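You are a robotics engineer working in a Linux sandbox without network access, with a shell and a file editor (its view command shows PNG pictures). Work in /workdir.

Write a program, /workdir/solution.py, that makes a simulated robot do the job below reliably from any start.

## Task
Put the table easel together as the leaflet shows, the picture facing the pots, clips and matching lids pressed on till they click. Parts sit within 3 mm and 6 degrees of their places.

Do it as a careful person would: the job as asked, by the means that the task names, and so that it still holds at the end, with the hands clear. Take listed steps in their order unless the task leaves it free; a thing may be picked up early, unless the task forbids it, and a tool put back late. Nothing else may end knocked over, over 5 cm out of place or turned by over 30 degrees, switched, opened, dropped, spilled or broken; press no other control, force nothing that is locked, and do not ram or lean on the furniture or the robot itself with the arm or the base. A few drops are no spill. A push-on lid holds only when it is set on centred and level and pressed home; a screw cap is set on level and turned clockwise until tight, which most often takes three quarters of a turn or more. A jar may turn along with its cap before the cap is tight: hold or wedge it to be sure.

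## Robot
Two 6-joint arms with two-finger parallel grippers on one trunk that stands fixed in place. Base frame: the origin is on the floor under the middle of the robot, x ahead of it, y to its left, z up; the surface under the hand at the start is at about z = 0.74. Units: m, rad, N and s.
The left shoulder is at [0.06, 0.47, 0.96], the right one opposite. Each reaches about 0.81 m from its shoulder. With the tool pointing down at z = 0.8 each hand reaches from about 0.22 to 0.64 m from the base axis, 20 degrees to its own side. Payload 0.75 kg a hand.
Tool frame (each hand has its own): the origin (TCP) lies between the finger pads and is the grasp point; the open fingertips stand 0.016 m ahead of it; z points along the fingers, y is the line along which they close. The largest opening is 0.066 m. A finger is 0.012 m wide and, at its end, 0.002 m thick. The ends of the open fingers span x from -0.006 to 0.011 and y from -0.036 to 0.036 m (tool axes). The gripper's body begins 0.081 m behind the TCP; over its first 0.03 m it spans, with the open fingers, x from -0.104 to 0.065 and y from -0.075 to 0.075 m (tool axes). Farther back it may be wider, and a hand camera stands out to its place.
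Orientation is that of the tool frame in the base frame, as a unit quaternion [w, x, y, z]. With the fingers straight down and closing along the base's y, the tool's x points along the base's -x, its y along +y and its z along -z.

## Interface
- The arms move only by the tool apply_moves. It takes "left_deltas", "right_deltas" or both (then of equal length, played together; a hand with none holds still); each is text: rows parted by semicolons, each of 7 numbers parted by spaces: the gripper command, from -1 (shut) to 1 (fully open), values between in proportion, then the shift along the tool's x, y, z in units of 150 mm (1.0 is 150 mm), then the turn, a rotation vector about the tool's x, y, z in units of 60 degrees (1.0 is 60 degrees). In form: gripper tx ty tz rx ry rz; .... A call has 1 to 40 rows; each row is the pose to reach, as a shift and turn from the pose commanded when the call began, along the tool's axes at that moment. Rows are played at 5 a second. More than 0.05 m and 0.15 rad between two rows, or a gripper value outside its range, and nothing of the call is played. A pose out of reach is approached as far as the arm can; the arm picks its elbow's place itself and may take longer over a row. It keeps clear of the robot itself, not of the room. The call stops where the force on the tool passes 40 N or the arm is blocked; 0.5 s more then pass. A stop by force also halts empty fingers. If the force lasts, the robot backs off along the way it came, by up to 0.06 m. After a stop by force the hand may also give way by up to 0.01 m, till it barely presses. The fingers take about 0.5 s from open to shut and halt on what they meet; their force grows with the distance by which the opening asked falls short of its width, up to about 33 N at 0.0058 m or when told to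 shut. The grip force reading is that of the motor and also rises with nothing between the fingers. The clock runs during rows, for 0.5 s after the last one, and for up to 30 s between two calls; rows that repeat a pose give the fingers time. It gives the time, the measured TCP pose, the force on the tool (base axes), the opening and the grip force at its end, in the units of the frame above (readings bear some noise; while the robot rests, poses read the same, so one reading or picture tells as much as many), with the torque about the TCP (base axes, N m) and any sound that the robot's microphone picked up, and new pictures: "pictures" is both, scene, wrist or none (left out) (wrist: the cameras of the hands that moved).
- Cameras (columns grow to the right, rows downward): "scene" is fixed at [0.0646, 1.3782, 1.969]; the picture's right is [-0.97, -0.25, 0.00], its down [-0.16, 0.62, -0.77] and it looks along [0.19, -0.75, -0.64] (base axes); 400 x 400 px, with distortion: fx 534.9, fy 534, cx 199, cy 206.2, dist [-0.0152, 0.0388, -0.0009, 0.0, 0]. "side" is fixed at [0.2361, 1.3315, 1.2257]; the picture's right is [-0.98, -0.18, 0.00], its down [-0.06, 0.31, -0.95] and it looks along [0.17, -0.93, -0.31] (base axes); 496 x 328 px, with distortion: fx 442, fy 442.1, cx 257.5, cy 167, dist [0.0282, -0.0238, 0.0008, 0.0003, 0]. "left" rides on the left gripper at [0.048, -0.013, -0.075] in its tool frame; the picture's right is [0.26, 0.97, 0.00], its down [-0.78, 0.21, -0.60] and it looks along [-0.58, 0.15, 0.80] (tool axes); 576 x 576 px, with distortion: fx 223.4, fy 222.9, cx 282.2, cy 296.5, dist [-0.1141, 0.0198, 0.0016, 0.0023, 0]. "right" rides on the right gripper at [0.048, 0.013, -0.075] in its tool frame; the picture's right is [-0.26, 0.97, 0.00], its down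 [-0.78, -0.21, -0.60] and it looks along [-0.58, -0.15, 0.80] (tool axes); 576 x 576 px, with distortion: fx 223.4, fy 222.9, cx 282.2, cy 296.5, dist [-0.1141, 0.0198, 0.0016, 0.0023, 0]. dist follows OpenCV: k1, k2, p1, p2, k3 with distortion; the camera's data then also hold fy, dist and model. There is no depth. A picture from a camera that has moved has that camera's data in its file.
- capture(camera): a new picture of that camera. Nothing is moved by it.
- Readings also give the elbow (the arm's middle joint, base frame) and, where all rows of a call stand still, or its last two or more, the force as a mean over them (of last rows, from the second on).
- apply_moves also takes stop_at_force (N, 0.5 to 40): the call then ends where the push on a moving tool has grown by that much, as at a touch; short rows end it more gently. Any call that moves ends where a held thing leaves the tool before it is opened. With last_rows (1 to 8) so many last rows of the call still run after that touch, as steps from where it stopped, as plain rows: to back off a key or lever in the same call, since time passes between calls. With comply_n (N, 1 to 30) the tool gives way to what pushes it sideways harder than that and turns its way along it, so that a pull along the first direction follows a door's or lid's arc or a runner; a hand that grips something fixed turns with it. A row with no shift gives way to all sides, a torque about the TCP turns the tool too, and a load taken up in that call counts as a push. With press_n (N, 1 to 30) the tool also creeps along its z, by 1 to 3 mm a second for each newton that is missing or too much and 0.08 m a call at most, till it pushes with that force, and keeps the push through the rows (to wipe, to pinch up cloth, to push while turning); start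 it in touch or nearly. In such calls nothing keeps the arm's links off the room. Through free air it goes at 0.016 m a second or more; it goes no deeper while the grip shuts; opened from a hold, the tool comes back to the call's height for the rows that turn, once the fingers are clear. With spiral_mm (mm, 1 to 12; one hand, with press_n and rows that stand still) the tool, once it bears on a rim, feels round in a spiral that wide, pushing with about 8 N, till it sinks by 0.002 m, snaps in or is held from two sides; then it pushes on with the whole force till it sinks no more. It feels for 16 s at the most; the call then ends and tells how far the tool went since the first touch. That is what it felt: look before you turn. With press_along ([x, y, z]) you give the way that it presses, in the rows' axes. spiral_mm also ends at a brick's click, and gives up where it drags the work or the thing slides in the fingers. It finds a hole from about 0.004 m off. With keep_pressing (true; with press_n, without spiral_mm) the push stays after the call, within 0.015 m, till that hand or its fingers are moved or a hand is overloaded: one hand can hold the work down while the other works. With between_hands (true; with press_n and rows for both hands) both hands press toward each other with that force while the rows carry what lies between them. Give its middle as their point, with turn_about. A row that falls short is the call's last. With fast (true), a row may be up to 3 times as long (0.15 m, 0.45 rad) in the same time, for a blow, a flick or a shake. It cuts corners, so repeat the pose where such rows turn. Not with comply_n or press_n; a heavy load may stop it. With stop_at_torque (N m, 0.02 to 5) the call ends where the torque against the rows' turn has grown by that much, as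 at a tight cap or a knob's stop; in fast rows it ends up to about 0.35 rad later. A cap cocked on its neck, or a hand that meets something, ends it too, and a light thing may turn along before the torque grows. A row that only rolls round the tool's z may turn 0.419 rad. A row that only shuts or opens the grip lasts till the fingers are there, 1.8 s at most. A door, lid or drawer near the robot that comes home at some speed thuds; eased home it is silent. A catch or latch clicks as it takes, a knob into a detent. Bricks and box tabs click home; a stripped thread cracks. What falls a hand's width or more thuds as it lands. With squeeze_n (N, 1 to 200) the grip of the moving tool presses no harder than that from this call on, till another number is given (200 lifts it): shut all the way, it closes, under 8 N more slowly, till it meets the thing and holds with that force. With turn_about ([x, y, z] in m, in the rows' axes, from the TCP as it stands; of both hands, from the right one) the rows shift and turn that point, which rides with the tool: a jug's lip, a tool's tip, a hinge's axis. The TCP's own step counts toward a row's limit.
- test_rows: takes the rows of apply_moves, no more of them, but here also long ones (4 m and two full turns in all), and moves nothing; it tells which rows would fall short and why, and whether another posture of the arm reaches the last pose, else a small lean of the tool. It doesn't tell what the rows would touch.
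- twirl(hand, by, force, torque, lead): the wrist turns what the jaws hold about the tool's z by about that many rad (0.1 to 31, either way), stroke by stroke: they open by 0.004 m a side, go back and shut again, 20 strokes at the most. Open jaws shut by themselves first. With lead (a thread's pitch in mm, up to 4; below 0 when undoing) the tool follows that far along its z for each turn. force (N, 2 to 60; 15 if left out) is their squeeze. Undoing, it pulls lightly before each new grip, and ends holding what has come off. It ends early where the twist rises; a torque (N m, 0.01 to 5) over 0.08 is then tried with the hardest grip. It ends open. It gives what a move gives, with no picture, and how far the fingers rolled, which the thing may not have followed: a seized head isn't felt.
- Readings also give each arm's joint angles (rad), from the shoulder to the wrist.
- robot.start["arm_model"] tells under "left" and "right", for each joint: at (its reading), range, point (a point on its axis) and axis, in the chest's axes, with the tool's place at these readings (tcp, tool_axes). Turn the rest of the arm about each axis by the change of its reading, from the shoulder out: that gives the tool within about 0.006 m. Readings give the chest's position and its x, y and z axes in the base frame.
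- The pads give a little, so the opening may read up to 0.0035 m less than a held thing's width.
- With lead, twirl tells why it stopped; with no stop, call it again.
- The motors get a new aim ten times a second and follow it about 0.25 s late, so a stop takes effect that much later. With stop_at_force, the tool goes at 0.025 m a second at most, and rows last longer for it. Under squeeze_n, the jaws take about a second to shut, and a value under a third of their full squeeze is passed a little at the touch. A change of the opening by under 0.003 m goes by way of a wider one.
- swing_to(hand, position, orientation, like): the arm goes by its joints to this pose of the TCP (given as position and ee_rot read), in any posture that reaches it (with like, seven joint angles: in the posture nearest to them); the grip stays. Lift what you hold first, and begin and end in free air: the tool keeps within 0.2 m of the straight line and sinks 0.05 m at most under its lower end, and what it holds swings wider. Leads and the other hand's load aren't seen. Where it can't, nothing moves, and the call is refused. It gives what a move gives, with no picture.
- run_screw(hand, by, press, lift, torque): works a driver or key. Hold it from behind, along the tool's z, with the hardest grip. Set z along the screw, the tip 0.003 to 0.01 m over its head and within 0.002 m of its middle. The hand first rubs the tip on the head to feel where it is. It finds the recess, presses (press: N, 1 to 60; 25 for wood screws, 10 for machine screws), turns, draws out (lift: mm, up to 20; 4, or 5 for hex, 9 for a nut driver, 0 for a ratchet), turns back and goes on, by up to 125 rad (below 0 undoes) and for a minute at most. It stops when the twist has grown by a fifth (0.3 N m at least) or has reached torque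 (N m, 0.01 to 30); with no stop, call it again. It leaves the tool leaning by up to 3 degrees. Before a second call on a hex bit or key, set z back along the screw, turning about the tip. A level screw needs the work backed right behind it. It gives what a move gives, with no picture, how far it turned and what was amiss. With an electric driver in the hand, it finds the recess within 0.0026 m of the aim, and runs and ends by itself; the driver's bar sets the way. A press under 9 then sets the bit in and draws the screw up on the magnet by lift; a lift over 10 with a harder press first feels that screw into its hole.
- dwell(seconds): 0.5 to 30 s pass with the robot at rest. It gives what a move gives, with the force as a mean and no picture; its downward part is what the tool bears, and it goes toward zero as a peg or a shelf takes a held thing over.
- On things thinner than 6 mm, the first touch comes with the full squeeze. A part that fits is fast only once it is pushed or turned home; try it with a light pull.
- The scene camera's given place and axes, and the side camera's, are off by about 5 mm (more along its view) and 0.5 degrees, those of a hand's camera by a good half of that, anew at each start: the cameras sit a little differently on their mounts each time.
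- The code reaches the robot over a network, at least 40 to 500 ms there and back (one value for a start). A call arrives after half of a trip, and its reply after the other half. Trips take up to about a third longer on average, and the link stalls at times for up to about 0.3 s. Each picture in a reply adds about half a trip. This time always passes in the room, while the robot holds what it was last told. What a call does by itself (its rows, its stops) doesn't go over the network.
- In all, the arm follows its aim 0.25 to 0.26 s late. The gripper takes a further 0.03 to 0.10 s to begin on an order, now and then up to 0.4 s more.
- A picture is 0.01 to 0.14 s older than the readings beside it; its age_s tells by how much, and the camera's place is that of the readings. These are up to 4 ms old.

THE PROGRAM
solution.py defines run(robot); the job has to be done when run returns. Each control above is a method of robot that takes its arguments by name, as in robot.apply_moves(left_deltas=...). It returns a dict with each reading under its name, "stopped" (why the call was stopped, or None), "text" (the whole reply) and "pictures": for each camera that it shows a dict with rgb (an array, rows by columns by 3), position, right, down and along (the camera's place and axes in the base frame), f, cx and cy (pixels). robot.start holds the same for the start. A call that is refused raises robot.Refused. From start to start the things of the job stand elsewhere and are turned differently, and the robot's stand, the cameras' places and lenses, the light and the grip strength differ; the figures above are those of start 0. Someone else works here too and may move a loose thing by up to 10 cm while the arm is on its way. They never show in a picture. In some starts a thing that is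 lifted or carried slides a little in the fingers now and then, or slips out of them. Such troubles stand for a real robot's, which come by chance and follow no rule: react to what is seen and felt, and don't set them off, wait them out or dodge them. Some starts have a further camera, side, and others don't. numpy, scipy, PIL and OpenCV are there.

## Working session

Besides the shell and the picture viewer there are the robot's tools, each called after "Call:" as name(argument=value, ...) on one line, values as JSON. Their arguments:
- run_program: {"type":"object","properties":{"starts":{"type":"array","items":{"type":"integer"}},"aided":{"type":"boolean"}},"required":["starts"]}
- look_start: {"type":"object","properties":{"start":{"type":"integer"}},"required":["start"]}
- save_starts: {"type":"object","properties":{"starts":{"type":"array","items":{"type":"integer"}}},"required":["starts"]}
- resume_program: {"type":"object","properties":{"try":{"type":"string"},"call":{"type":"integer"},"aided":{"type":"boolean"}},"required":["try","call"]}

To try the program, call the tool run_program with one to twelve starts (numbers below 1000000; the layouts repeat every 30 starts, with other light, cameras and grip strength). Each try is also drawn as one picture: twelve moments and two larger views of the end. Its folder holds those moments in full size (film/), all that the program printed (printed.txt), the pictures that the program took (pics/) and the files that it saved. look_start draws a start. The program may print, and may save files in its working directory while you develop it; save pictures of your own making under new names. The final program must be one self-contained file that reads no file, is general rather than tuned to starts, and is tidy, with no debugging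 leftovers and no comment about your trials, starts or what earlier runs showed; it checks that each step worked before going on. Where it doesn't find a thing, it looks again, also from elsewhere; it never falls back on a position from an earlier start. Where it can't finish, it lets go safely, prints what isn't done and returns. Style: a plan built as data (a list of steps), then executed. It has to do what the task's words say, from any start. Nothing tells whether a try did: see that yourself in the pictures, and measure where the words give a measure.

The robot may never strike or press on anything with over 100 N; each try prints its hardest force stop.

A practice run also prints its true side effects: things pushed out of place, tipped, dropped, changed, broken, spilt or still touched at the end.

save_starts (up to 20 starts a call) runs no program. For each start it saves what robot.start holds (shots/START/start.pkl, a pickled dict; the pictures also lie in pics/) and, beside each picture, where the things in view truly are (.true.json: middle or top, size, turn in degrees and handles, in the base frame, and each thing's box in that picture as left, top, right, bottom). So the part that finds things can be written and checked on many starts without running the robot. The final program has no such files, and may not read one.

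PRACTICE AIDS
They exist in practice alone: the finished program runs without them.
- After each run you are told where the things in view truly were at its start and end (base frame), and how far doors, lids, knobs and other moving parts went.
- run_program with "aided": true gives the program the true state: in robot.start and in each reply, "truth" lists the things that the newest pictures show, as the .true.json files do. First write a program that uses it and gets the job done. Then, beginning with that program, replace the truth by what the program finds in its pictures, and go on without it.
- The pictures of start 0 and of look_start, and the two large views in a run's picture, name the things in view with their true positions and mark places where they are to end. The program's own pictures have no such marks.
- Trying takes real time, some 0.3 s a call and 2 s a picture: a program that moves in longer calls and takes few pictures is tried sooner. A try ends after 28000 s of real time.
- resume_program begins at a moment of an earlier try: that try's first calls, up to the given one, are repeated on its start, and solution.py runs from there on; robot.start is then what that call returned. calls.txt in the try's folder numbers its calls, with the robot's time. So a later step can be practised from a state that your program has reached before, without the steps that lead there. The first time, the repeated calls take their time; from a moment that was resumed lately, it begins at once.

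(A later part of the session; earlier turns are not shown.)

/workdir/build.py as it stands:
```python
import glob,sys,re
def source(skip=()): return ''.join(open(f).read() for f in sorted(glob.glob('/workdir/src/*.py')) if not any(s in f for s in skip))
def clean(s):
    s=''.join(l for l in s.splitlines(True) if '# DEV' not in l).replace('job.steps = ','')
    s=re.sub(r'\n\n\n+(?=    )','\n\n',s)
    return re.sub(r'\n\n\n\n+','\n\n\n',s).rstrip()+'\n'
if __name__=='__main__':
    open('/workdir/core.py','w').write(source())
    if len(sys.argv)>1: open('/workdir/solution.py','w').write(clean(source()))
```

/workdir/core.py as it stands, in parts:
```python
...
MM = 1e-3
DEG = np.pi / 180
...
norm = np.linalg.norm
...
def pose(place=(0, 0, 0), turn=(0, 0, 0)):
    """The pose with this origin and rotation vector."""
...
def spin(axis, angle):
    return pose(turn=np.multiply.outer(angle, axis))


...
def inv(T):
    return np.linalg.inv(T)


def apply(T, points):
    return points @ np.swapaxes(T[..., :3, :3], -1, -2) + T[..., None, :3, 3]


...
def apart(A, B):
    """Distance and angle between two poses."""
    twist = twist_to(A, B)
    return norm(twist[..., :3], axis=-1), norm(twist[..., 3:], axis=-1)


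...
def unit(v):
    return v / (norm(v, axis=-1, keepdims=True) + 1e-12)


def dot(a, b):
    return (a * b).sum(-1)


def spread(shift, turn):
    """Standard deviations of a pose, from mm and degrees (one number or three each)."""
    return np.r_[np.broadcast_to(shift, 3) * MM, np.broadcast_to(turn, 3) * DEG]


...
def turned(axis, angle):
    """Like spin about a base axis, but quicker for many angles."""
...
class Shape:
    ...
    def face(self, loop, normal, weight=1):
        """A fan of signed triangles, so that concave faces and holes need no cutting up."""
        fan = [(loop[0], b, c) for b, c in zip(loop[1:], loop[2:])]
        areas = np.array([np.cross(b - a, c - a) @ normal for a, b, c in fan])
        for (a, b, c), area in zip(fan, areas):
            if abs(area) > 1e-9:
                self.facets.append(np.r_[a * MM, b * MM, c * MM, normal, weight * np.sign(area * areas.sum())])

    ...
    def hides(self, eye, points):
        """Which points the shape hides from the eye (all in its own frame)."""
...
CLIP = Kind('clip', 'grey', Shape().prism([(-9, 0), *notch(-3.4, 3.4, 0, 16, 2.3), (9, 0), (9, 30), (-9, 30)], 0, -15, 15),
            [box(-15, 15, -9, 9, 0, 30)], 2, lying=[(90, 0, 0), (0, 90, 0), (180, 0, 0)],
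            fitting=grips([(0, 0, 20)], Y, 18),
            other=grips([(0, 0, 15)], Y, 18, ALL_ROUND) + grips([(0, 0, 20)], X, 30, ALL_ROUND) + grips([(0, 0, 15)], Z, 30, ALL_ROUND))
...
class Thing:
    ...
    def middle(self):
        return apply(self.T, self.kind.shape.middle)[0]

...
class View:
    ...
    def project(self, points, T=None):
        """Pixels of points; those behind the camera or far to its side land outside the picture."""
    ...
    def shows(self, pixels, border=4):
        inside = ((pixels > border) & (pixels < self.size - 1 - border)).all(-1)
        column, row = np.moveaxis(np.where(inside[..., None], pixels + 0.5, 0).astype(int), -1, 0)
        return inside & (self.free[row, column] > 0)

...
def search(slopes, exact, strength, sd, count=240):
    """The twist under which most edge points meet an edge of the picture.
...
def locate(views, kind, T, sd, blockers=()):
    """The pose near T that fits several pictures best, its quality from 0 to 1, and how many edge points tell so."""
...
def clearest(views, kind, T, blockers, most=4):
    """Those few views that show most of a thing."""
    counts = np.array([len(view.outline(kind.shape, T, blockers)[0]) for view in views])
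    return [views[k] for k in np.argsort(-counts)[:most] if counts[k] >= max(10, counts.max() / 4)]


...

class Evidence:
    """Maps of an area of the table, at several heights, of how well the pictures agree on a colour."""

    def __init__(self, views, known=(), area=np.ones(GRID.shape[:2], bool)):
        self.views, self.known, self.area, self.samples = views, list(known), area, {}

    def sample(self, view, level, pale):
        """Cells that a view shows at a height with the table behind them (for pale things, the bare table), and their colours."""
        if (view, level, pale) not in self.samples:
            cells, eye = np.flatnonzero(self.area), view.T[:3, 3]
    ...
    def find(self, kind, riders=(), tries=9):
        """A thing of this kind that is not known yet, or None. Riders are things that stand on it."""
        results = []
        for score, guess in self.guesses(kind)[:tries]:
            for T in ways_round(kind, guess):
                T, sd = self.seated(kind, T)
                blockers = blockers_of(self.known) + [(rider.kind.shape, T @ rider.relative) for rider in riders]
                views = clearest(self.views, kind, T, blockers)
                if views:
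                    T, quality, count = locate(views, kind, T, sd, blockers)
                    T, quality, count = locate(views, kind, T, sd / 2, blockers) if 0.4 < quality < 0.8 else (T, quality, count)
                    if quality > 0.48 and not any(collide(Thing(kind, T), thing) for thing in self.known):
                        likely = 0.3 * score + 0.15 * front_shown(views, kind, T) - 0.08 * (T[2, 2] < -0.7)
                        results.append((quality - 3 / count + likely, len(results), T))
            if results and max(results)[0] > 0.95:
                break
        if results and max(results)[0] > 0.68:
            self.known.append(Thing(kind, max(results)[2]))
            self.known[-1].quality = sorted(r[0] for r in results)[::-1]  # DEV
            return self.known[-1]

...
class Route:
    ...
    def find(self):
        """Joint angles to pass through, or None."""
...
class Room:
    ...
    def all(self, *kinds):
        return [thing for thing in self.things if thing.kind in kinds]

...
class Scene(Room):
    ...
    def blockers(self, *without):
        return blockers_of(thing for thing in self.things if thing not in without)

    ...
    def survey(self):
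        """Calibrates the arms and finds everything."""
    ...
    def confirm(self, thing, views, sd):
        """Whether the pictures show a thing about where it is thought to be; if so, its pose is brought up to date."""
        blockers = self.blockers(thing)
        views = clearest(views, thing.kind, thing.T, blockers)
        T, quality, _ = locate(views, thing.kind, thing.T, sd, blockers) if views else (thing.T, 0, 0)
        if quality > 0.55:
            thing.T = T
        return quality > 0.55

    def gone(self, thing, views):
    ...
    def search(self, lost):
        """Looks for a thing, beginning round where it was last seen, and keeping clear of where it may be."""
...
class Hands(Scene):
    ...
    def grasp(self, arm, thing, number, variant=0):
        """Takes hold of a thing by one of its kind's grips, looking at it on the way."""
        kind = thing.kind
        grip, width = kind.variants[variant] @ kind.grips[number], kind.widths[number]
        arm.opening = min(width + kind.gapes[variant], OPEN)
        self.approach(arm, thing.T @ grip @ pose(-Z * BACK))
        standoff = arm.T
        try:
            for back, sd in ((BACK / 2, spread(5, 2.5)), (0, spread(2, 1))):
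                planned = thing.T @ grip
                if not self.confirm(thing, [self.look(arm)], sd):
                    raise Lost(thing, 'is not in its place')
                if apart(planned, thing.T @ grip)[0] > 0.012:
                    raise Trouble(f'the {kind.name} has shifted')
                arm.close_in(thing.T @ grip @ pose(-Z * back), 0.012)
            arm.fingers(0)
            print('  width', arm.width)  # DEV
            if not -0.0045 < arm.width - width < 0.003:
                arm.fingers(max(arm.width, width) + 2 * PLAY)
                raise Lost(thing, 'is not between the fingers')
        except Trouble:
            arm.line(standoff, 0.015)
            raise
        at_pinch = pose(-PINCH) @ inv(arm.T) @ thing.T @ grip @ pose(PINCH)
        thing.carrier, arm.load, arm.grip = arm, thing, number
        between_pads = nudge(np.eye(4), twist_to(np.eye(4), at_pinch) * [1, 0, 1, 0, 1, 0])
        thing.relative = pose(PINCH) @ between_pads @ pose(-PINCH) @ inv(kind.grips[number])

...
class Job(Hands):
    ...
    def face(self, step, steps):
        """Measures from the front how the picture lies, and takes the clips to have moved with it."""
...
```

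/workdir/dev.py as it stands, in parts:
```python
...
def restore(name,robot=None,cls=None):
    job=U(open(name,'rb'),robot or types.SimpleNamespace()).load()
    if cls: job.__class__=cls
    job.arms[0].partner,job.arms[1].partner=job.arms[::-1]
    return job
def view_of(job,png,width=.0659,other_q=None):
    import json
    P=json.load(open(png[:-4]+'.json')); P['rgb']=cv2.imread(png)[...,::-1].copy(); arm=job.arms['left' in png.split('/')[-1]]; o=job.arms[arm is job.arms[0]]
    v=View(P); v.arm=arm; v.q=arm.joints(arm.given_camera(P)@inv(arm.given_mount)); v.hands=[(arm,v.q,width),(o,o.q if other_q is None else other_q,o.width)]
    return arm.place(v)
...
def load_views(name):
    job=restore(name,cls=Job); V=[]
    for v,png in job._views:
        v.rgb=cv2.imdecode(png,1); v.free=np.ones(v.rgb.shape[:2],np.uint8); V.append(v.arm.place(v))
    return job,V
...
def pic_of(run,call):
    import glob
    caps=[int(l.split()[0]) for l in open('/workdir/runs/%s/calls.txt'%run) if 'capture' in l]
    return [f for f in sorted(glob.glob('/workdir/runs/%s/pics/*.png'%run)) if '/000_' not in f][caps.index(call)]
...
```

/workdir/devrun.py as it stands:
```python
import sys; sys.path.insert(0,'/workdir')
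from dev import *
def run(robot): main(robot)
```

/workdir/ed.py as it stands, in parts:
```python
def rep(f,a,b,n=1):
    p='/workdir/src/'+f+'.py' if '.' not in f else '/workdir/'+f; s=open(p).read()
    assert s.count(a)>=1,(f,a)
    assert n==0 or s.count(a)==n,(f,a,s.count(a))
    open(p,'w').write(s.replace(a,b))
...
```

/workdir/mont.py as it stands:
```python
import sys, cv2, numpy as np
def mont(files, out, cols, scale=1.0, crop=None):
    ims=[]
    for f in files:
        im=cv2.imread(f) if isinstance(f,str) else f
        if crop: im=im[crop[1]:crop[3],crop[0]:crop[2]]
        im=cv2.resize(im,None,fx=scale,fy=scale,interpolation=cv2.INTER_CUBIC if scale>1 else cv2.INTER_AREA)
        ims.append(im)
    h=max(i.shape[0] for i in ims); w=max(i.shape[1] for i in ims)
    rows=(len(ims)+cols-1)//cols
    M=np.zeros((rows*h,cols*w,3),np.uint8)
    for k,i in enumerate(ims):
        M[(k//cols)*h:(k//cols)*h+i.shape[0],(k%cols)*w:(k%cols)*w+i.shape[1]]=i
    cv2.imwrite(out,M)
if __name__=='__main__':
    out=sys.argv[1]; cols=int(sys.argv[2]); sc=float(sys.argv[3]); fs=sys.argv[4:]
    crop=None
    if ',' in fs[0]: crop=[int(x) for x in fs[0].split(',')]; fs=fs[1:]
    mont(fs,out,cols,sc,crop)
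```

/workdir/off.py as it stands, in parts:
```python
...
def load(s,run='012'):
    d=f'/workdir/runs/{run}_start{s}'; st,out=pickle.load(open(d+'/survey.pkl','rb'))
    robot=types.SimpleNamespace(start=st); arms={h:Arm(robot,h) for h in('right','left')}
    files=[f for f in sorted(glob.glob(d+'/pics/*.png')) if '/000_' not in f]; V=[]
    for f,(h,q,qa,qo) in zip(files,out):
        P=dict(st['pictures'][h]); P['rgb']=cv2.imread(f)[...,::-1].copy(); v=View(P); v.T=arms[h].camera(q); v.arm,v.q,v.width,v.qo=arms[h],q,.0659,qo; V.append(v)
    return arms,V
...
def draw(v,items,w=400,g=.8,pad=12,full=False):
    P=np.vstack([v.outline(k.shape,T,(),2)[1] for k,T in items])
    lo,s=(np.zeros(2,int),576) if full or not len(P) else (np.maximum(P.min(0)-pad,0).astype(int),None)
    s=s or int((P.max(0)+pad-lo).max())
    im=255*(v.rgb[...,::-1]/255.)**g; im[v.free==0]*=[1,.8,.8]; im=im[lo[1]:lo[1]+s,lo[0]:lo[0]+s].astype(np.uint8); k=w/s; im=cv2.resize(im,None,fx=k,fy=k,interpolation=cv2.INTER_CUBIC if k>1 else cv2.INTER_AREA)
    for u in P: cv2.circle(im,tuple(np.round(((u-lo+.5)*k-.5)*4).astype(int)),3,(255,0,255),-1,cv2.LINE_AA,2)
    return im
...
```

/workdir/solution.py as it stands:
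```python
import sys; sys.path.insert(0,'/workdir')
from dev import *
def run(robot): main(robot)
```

```bash
cd /workdir && export OMP_NUM_THREADS=1 OPENBLAS_NUM_THREADS=1 && cat > t13.py <<'E'
from dev import *
from off import draw
from mont import mont
run='051_start46'
j=restore('runs/%s/ck_208_picture.pkl'%run,cls=Job)
clips=j.all(CLIP)
for c in clips: print(c.middle.round(4), c.T[:3,:3].round(2), c.quality)
c=max(clips,key=lambda c:c.middle[0])
ims=[]
for n in (210,212):
    v=view_of(j,pic_of(run,n),width=.03)
    for k in range(4):
        T=c.T@pose(CLIP.shape.middle)@spin(Y,k*np.pi/2)@pose(-CLIP.shape.middle)
        T,q,cnt=locate([v],CLIP,T,spread(4,2),j.blockers(c))
        print(n,k,T[:3,2].round(2),round(q,2),cnt)
        ims.append(draw(v,[(CLIP,T)],300,.5))
mont(ims,'v/a.png',4)
E
python3 t13.py
```

```text
[0.4026 0.3585 0.7551] [[ 0.72 -0.69  0.  ]
 [ 0.69  0.72 -0.  ]
 [-0.    0.    1.  ]] [np.float64(1.0230539838628274)]
[0.6423 0.2916 0.7554] [[-0.    0.27 -0.96]
 [ 0.   -0.96 -0.27]
 [-1.   -0.   -0.  ]] [np.float64(0.8219768953122144), np.float64(0.73300798275285), np.float64(0.6276019355683049), np.float64(0.5953188956605447), np.float64(0.5891334436864758)]
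210 0 [-0.96 -0.27 -0.01] 0.85 67
210 1 [ 0.    0.01 -1.  ] 0.67 74
210 2 [0.96 0.27 0.01] 0.74 82
210 3 [-0.   -0.01  1.  ] 0.86 70
212 0 [-0.96 -0.28 -0.01] 0.86 62
212 1 [-0.    0.01 -1.  ] 0.63 81
212 2 [0.96 0.28 0.01] 0.65 91
212 3 [-0.   -0.01  1.  ] 0.85 68
```

View /workdir/v/a.png

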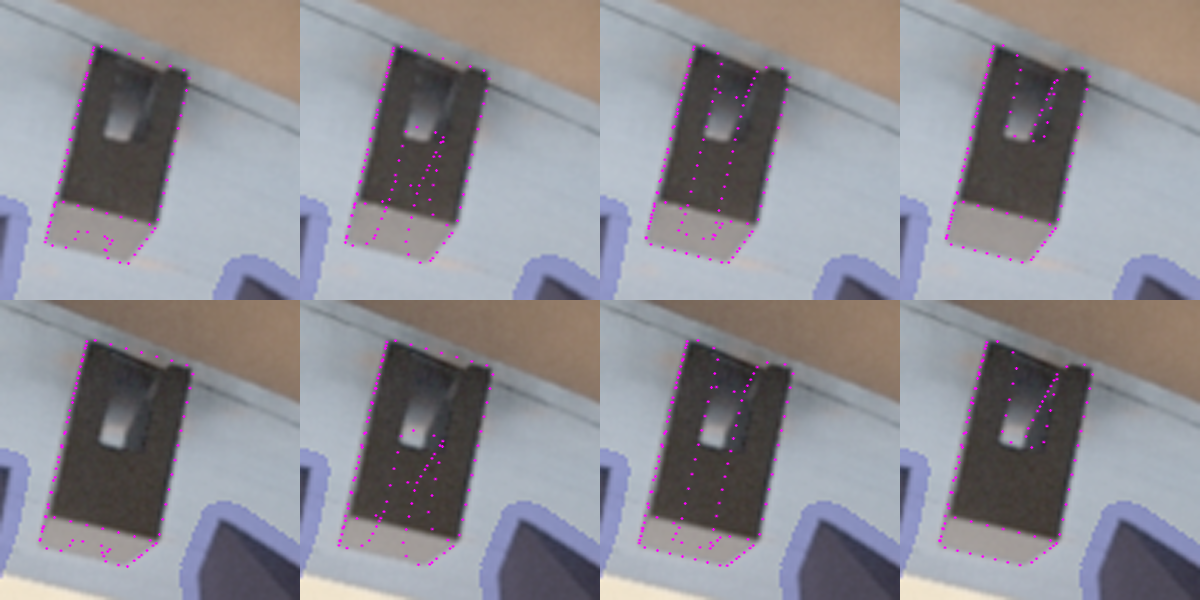

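```bash
cd /workdir && export OMP_NUM_THREADS=1 OPENBLAS_NUM_THREADS=1 && cat > t14.py <<'E'
from dev import *
import glob,re,sys
MOUTH=np.array([(15*s,0,z,s,0,0) for s in(-1,1) for z in (3,5.5,8,10.5,13)]+[(x,0,0,0,0,-1) for x in np.linspace(-12,12,10)])
def slot_shown(view,T,blockers):
    points=MOUTH[:,:3]*MM; eye=apply(inv(T),view.T[:3,3])[0]
    facing=dot(unit(eye-points),MOUTH[:,3:])
    pixels=view.project(apply(T,points+np.outer([0,-6.7,6.7],Y)[:,None]*MM))
    seen=(facing>.2)&view.shows(pixels).all(0)
    for shape,place in blockers:
        local=apply(inv(place),np.vstack([view.T[:3,3],apply(T,points)])); seen&=~shape.hides(local[0],local[1:])
    g=np.log(cv2.remap(view.rgb,pixels.astype(np.float32),None,cv2.INTER_LINEAR).mean(2)+10)
    dev=abs(g[1:]-g[0]).min(0)
    return (seen*facing*(np.minimum(dev/.12,2)-1)).sum()*(.2/norm(eye))
def turns(T): return T@pose(CLIP.shape.middle)@spin(Y,np.arange(4)*np.pi/2)@pose(-CLIP.shape.middle)
if __name__=='__main__':
  for d in sorted(glob.glob('runs/051_*')+glob.glob('runs/045_*')):
    f=glob.glob(d+'/ck_*survey.pkl')
    if not f: continue
    j=restore(f[0],cls=Job); n=int(re.search(r'ck_(\d+)',f[0]).group(1))
    caps=[int(l.split()[0]) for l in open(d+'/calls.txt') if 'capture' in l]
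    fs=[f for f in sorted(glob.glob(d+'/pics/*.png')) if '/000_' not in f]
    V=[view_of(j,f) for f,c in zip(fs,caps) if c<=n]
    for c in j.all(CLIP):
        b=j.blockers(c); vs=clearest(V,CLIP,c.T,b)
        print(d[5:],len(vs),'up %.0f'%c.T[2,2],np.round([sum(slot_shown(v,T,b) for v in vs) for T in turns(c.T)],1),'q',np.round(c.quality[:2],2))
E
python3 t14.py
```

```text
045_start31 4 up 1 [  2.6  -6.1 -13.3  -4.3] q [1.04]
045_start31 4 up 1 [  0.8  -4.7 -10.5  -4.6] q [0.97]
045_start32 4 up 1 [  1.9  -8.6 -21.   -9.2] q [1.13]
045_start32 4 up 1 [  1.1  -7.4 -17.   -8.1] q [1.15]
045_start36 4 up 1 [  1.7  -9.9 -21.8  -8.9] q [1.09]
045_start36 4 up 1 [  0.8  -8.  -19.2  -9.6] q [1.11]
045_start38 4 up 1 [  1.4  -7.2 -17.5  -7.8] q [1.]
045_start38 4 up 1 [  0.8  -9.2 -20.3  -9.5] q [1.06]
045_start44 4 up 1 [  0.9  -8.6 -19.7  -9.4] q [1.11]
045_start44 4 up 1 [  1.   -8.  -17.5  -7.7] q [1.04]
045_start45 4 up 1 [  0.   -8.2 -16.5  -7.8] q [1.11]
045_start45 4 up 1 [  0.2  -9.4 -21.3 -10.8] q [1.]
045_start49 4 up 1 [  0.9  -4.8 -12.1  -5.2] q [1.05 0.71]
045_start49 4 up 1 [  0.3 -10.3 -20.9  -9.6] q [1.09]
045_start57 4 up 1 [  1.3  -6.4 -14.   -5.8] q [1.1 0.7]
045_start57 4 up 1 [  1.7  -7.8 -17.5  -7.1] q [1.07]
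045_start58 4 up 1 [  2.   -8.2 -19.7  -8.6] q [1.08]
045_start58 4 up 1 [  1.6  -7.2 -17.1  -7.3] q [1.09]
045_start59 4 up 1 [ 1.  -4.8 -9.8 -3.8] q [1.02]
045_start59 4 up 1 [  1.6  -7.3 -17.3  -7.5] q [1.03]
051_start33 4 up 1 [  2.2  -8.5 -18.2  -6.2] q [1.08]
051_start33 4 up 1 [  1.9  -8.8 -20.5  -8.8] q [1.1]
051_start34 4 up 1 [  2.4  -5.3 -15.5  -6.6] q [1.11]
051_start34 1 up 1 [ 0.5 -1.8 -4.2 -1.7] q [1.03]
051_start35 4 up 1 [  1.   -6.9 -16.3  -7.8] q [1.1]
051_start35 4 up 1 [ 0.9 -2.4 -6.1 -2.5] q [0.97 0.78]
051_start37 4 up 1 [  1.8  -6.5 -16.   -7.2] q [1.07]
051_start37 4 up 1 [  1.9  -8.3 -19.6  -8.2] q [1.08]
051_start39 4 up 1 [  1.3  -6.4 -15.9  -7.5] q [1.04]
051_start39 4 up 1 [  1.7 -10.2 -23.2 -10.3] q [1.06]
051_start46 4 up 1 [  0.5  -8.4 -16.1  -6.5] q [1.02]
051_start46 2 up -0 [-4.5 -6.3 -2.3  0. ] q [0.82 0.73]
051_start48 4 up 1 [  2.1  -6.5 -16.9  -7.1] q [1.1]
051_start48 4 up 1 [  1.5  -7.9 -17.9  -8. ] q [1.1]
051_start51 4 up 1 [  0.1  -9.9 -20.7  -9.7] q [1.07]
051_start51 4 up 1 [  1.5  -4.6 -10.3  -4. ] q [0.99]
051_start60 4 up 1 [  1.2  -7.3 -16.6  -7.3] q [1.1]
051_start60 4 up 1 [ 0.8 -2.9 -7.7 -3.7] q [1.04]
051_start70 4 up 1 [ 0.4 -4.  -9.1 -4.6] q [1.02]
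051_start70 4 up 1 [ 0.  -3.3 -6.8 -3.3] q [0.97]
```

```bash
cd /workdir && export OMP_NUM_THREADS=1 OPENBLAS_NUM_THREADS=1 && cat > t15.py <<'E'
from t14 import *
for d in sorted(glob.glob('runs/051_*')):
    L=open(d+'/log.txt').read(); cks=sorted(glob.glob(d+'/ck_*.pkl'))
    out=[]
    for n in map(int,re.findall(r'#(\d+) confirm clip',L)):
        f=[c for c in cks if int(re.search(r'ck_(\d+)',c).group(1))<n][-1]; j=restore(f,cls=Job)
        v=view_of(j,pic_of(d[5:],n),width=.03); best=None
        for c in j.all(CLIP):
            if c.carrier is None:
                T,q,cnt=locate([v],CLIP,c.T,spread(5,2.5),j.blockers(c))
                if q>.55 and cnt>40: out.append('#%d %.2f %s'%(n,q,np.round([slot_shown(v,T,j.blockers(c)) for T in turns(T)],0).astype(int)))
    print(d[5:],*out)
    out=[]
    for f in sorted(glob.glob(d+'/cmp_*.pkl')):
        j,V=load_views(f)
        for a in j.arms:
            if a.load and a.load.kind is CLIP and len(out)<6:
                v=[v for v in V if v.arm is a][0]; out.append('%s'%np.round([slot_shown(v,T,()) for T in turns(a.load.T)],0).astype(int))
    print('   hand',*out)
E
python3 t15.py
```

```text
051_start33 #229 0.80 [  0  -5 -13  -6] #232 0.95 [  0  -4 -10  -5] #260 0.90 [-1 -3 -8 -5] #262 0.92 [  0  -3 -10  -6]
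   hand [ 0  0 -4 -3] [ 0  0 -4 -3] [ 6  4 -6 -2] [ 6  3 -7 -2]
051_start34 #192 0.87 [  0  -6 -11  -5] #206 0.90 [ 0 -4 -6 -3] #208 0.87 [  1  -5 -12  -5] #231 0.95 [  3  -3 -10  -2] #233 0.92 [  3  -3 -13  -5]
   hand [ 2  0 -4  0] [ 2 -2 -5  0] [ 6 -2 -5  7] [ 6 -2 -4  7]
051_start35 #178 0.90 [  0  -6 -12  -5] #180 0.91 [  2  -5 -14  -5] #204 0.98 [ 0 -3 -6 -3] #206 0.97 [  0  -5 -10  -4]
   hand [ 3  1 -5 -1] [ 2  1 -3  0] [ 5  6 -6 -2] [ 5  6 -6 -2]
051_start37 #246 0.89 [ 2 -2 -6 -2] #246 0.88 [  0  -7 -13  -4] #248 0.91 [ 2  1 -3 -2] #248 0.88 [  0  -8 -14  -4] #272 0.94 [  4  -1 -11  -3] #274 0.93 [  5  -2 -12  -3]
   hand [ 4  3 -6 -2] [ 2  1 -5 -1] [ 8 11 -3 -2] [-2 -4 -2 -2]
051_start39 #174 0.85 [  0  -5 -12  -6] #176 0.84 [  0  -6 -15  -7] #200 0.91 [  0  -4 -13  -7] #202 0.93 [  0  -6 -17  -9]
   hand [ 2 -1 -4  0] [-1 -5 -4  0] [ 0 -5 -4  0] [ 0 -5 -6  0]
051_start46 #210 0.85 [-1 -8 -3  1] #212 0.86 [ 0 -5 -3  1] #288 0.84 [  0  -6 -12  -5] #290 0.83 [  1  -7 -13  -4] #317 0.87 [ 0  6  2 -6] #319 0.86 [ 0  8  4 -7] #393 0.82 [ 2 -5  4 10] #395 0.85 [ 0 -6  2  7]
   hand [ 0 -1 -1  0] [ 0  0 -1  0] [ 0 -2 -2  0] [0 4 5 0] [ 0 -2 -3  0] [ 0 -2 -3  0]
051_start48 #51 0.91 [  0  -6 -12  -5] #53 0.88 [  1  -5 -12  -5] #227 0.92 [ 3 -2 -9 -2] #229 0.88 [ 1 -7 -9 -2] #254 0.94 [  0  -5 -13  -6] #256 0.89 [  0  -6 -14  -7]
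   hand [-2  0  0  1] [4 0 0 0] [ 0  0 -2 -2] [ 0  0 -2 -2]
051_start51 #200 0.90 [  0  -5 -11  -5] #202 0.83 [  1  -5 -14  -6]
   hand [ 2  1 -3 -1] [ 2  0 -4 -1] [ 7 -2 -4  9] [ 4 -2 -5  4]
051_start60 #190 0.90 [  1  -5 -10  -4] #192 0.85 [  1  -5 -14  -6] #215 0.99 [ 0 -4 -9 -4] #217 0.99 [ 0 -4 -9 -4]
   hand [ 2  0 -4  0] [-1 -5 -5  0] [ 5 -3 -4  7] [ 5 -2 -6  7]
051_start70 #214 0.99 [ 0  0 -4 -3] #239 0.90 [  0  -4 -11  -5] #241 0.94 [  1  -4 -11  -5]
   hand [ 3  1 -7 -2] [ 1 -2 -6 -2] [ 0 -5 -6  0] [ 0 -5 -6  0]
```

```bash
cd /workdir && export OMP_NUM_THREADS=1 OPENBLAS_NUM_THREADS=1 && cat ed.py && python3 - <<'E'
from ed import *
rep('f_seek','''class Evidence:
''','''def slot_shown(view, T, blockers):
    """How much the mouth of a clip's slot stands out from the ribs beside it, less what is expected of a plain face."""
    mouth = np.array([(15 * s, 0, z, s, 0, 0) for s in (-1, 1) for z in range(3, 15, 2)] + [(x, 0, 0, 0, 0, -1) for x in range(-11, 12, 2)])
    points, eye = apply(T, mouth[:, :3] * MM), view.T[:3, 3]
    pixels = view.project(points + np.outer([0, -6.7, 6.7], T[:3, 1])[:, None] * MM)
    facing = dot(unit(eye - points), mouth[:, 3:] @ T[:3, :3].T)
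    seen = (facing > 0.2) & view.shows(pixels).all(0)
    for shape, place in blockers:
        seen &= ~shape.hides(apply(inv(place), eye)[0], apply(inv(place), points))
    levels = np.log(cv2.remap(view.rgb, pixels.astype(np.float32), None, cv2.INTER_LINEAR).mean(2) + 10)
    contrast = np.minimum(abs(levels[1:] - levels[0]).min(0) / 0.12, 2)
    return (seen * facing * (contrast - 1)).sum() * 0.17 / norm(eye - T[:3, 3])


def slot_turned(views, T, blockers, doubt=0):
    """A clip's outline is the same whichever narrow face its slot opens to: T, turned to where the pictures show the slot."""
    poses = T @ pose(CLIP.shape.middle) @ spin(Y, np.arange(4) * np.pi / 2) @ pose(-CLIP.shape.middle)
    scores = [sum(slot_shown(view, turned, blockers) for view in views) + turned[2, 2] for turned in poses]
    return poses[np.argmax(np.add(scores, [doubt, 0, 0, 0]))]


class Evidence:
''')
rep('f_seek','''                    T, quality, count = locate(views, kind, T, sd / 2, blockers) if 0.4 < quality < 0.8 else (T, quality, count)
''','''                    T = slot_turned(views, T, blockers) if kind is CLIP else T
                    T, quality, count = locate(views, kind, T, sd / 2, blockers) if 0.4 < quality < 0.8 else (T, quality, count)
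''')
rep('i_scene','''            thing.T = T
        return quality > 0.55
''','''            thing.T = slot_turned(views, T, blockers, 2.5) if thing.kind is CLIP and thing.carrier is None else T
        return quality > 0.55
''')
E
python3 build.py && cat > t16.py <<'E'
from dev import *
import glob,re,sys,layouts
from off import truth
for d in sys.argv[1:]:
    d='runs/'+d; f=glob.glob(d+'/ck_*survey.pkl')
    if not f: continue
    j=restore(f[0],cls=Job); n=int(re.search(r'ck_(\d+)',f[0]).group(1))
    caps=[int(l.split()[0]) for l in open(d+'/calls.txt') if 'capture' in l]
    fs=[f for f in sorted(glob.glob(d+'/pics/*.png')) if '/000_' not in f]
    V=[view_of(j,f) for f,c in zip(fs,caps) if c<=n]
    old=j.all(CLIP); ev=Evidence(V,[t for t in j.things if t not in old],j.table); out=[]
    for _ in range(2):
        c=ev.find(CLIP)
        out.append('none' if c is None else 'up %.2f off %.1f q %s'%(c.T[2,2],min(norm(c.middle-o.middle) for o in old)/MM,np.round(c.quality[:2],2)))
    print(d,*out,sep=' | ')
E
python3 t16.py $(cd runs; ls -d 051_* 045_*)
```

```text
def rep(f,a,b,n=1):
    p='/workdir/src/'+f+'.py' if '.' not in f else '/workdir/'+f; s=open(p).read()
    assert s.count(a)>=1,(f,a)
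    assert n==0 or s.count(a)==n,(f,a,s.count(a))
    open(p,'w').write(s.replace(a,b))
def between(f,a,b,new):
    p='/workdir/src/'+f+'.py'; s=open(p).read(); i=s.index(a); k=s.index(b,i+1) if b else len(s)
    open(p,'w').write(s[:i]+new+s[k:])
runs/045_start31 | up 1.00 off 0.1 q [1.04] | up 1.00 off 0.1 q [0.98]
runs/045_start32 | up 1.00 off 0.0 q [1.12] | up 1.00 off 0.0 q [1.15]
runs/045_start36 | up 1.00 off 0.0 q [1.08] | up 1.00 off 0.0 q [1.11]
runs/045_start38 | up 1.00 off 0.0 q [1.01] | up 1.00 off 0.0 q [1.07]
runs/045_start44 | up 1.00 off 0.0 q [1.11] | up 1.00 off 0.0 q [1.04]
runs/045_start45 | up 1.00 off 0.0 q [1.12] | up 1.00 off 0.1 q [0.99]
runs/045_start49 | up 1.00 off 0.0 q [1.05 0.72] | up 1.00 off 0.0 q [1.09]
runs/045_start57 | up 1.00 off 0.0 q [1.1  0.71] | up 1.00 off 0.0 q [1.08]
runs/045_start58 | up 1.00 off 0.0 q [1.09] | up 1.00 off 0.0 q [1.11]
runs/045_start59 | up 1.00 off 0.0 q [1.01] | up 1.00 off 0.0 q [1.03]
runs/051_start33 | up 1.00 off 0.0 q [1.08] | up 1.00 off 0.0 q [1.11]
runs/051_start34 | up 1.00 off 0.0 q [1.12] | up 1.00 off 0.1 q [1.01 0.65]
runs/051_start35 | up 1.00 off 0.0 q [1.11] | up 1.00 off 0.1 q [0.96 0.78]
runs/051_start37 | up 1.00 off 0.0 q [1.07] | up 1.00 off 0.0 q [1.07]
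runs/051_start39 | up 1.00 off 0.0 q [1.04] | up 1.00 off 0.0 q [1.06]
runs/051_start46 | up 1.00 off 0.5 q [1.05 0.66] | up 1.00 off 0.4 q [1.02]
runs/051_start48 | up 1.00 off 0.0 q [1.12] | up 1.00 off 0.0 q [1.1]
runs/051_start51 | up 1.00 off 0.0 q [1.06] | up 1.00 off 0.1 q [0.99]
runs/051_start60 | up 1.00 off 0.0 q [1.1] | up 1.00 off 0.0 q [1.04]
runs/051_start70 | up 1.00 off 0.1 q [1.01] | up 1.00 off 0.0 q [0.97]
```

```bash
cd /workdir && python3 - <<'E'
from ed import *
rep('k_hand','''                if apart(planned, thing.T @ grip)[0] > 0.012:
''','''                if np.greater(apart(planned, thing.T @ grip), (0.012, 30 * DEG)).any():
''')
E
python3 build.py && cp devrun.py solution.py
```

```text
(no output)
```

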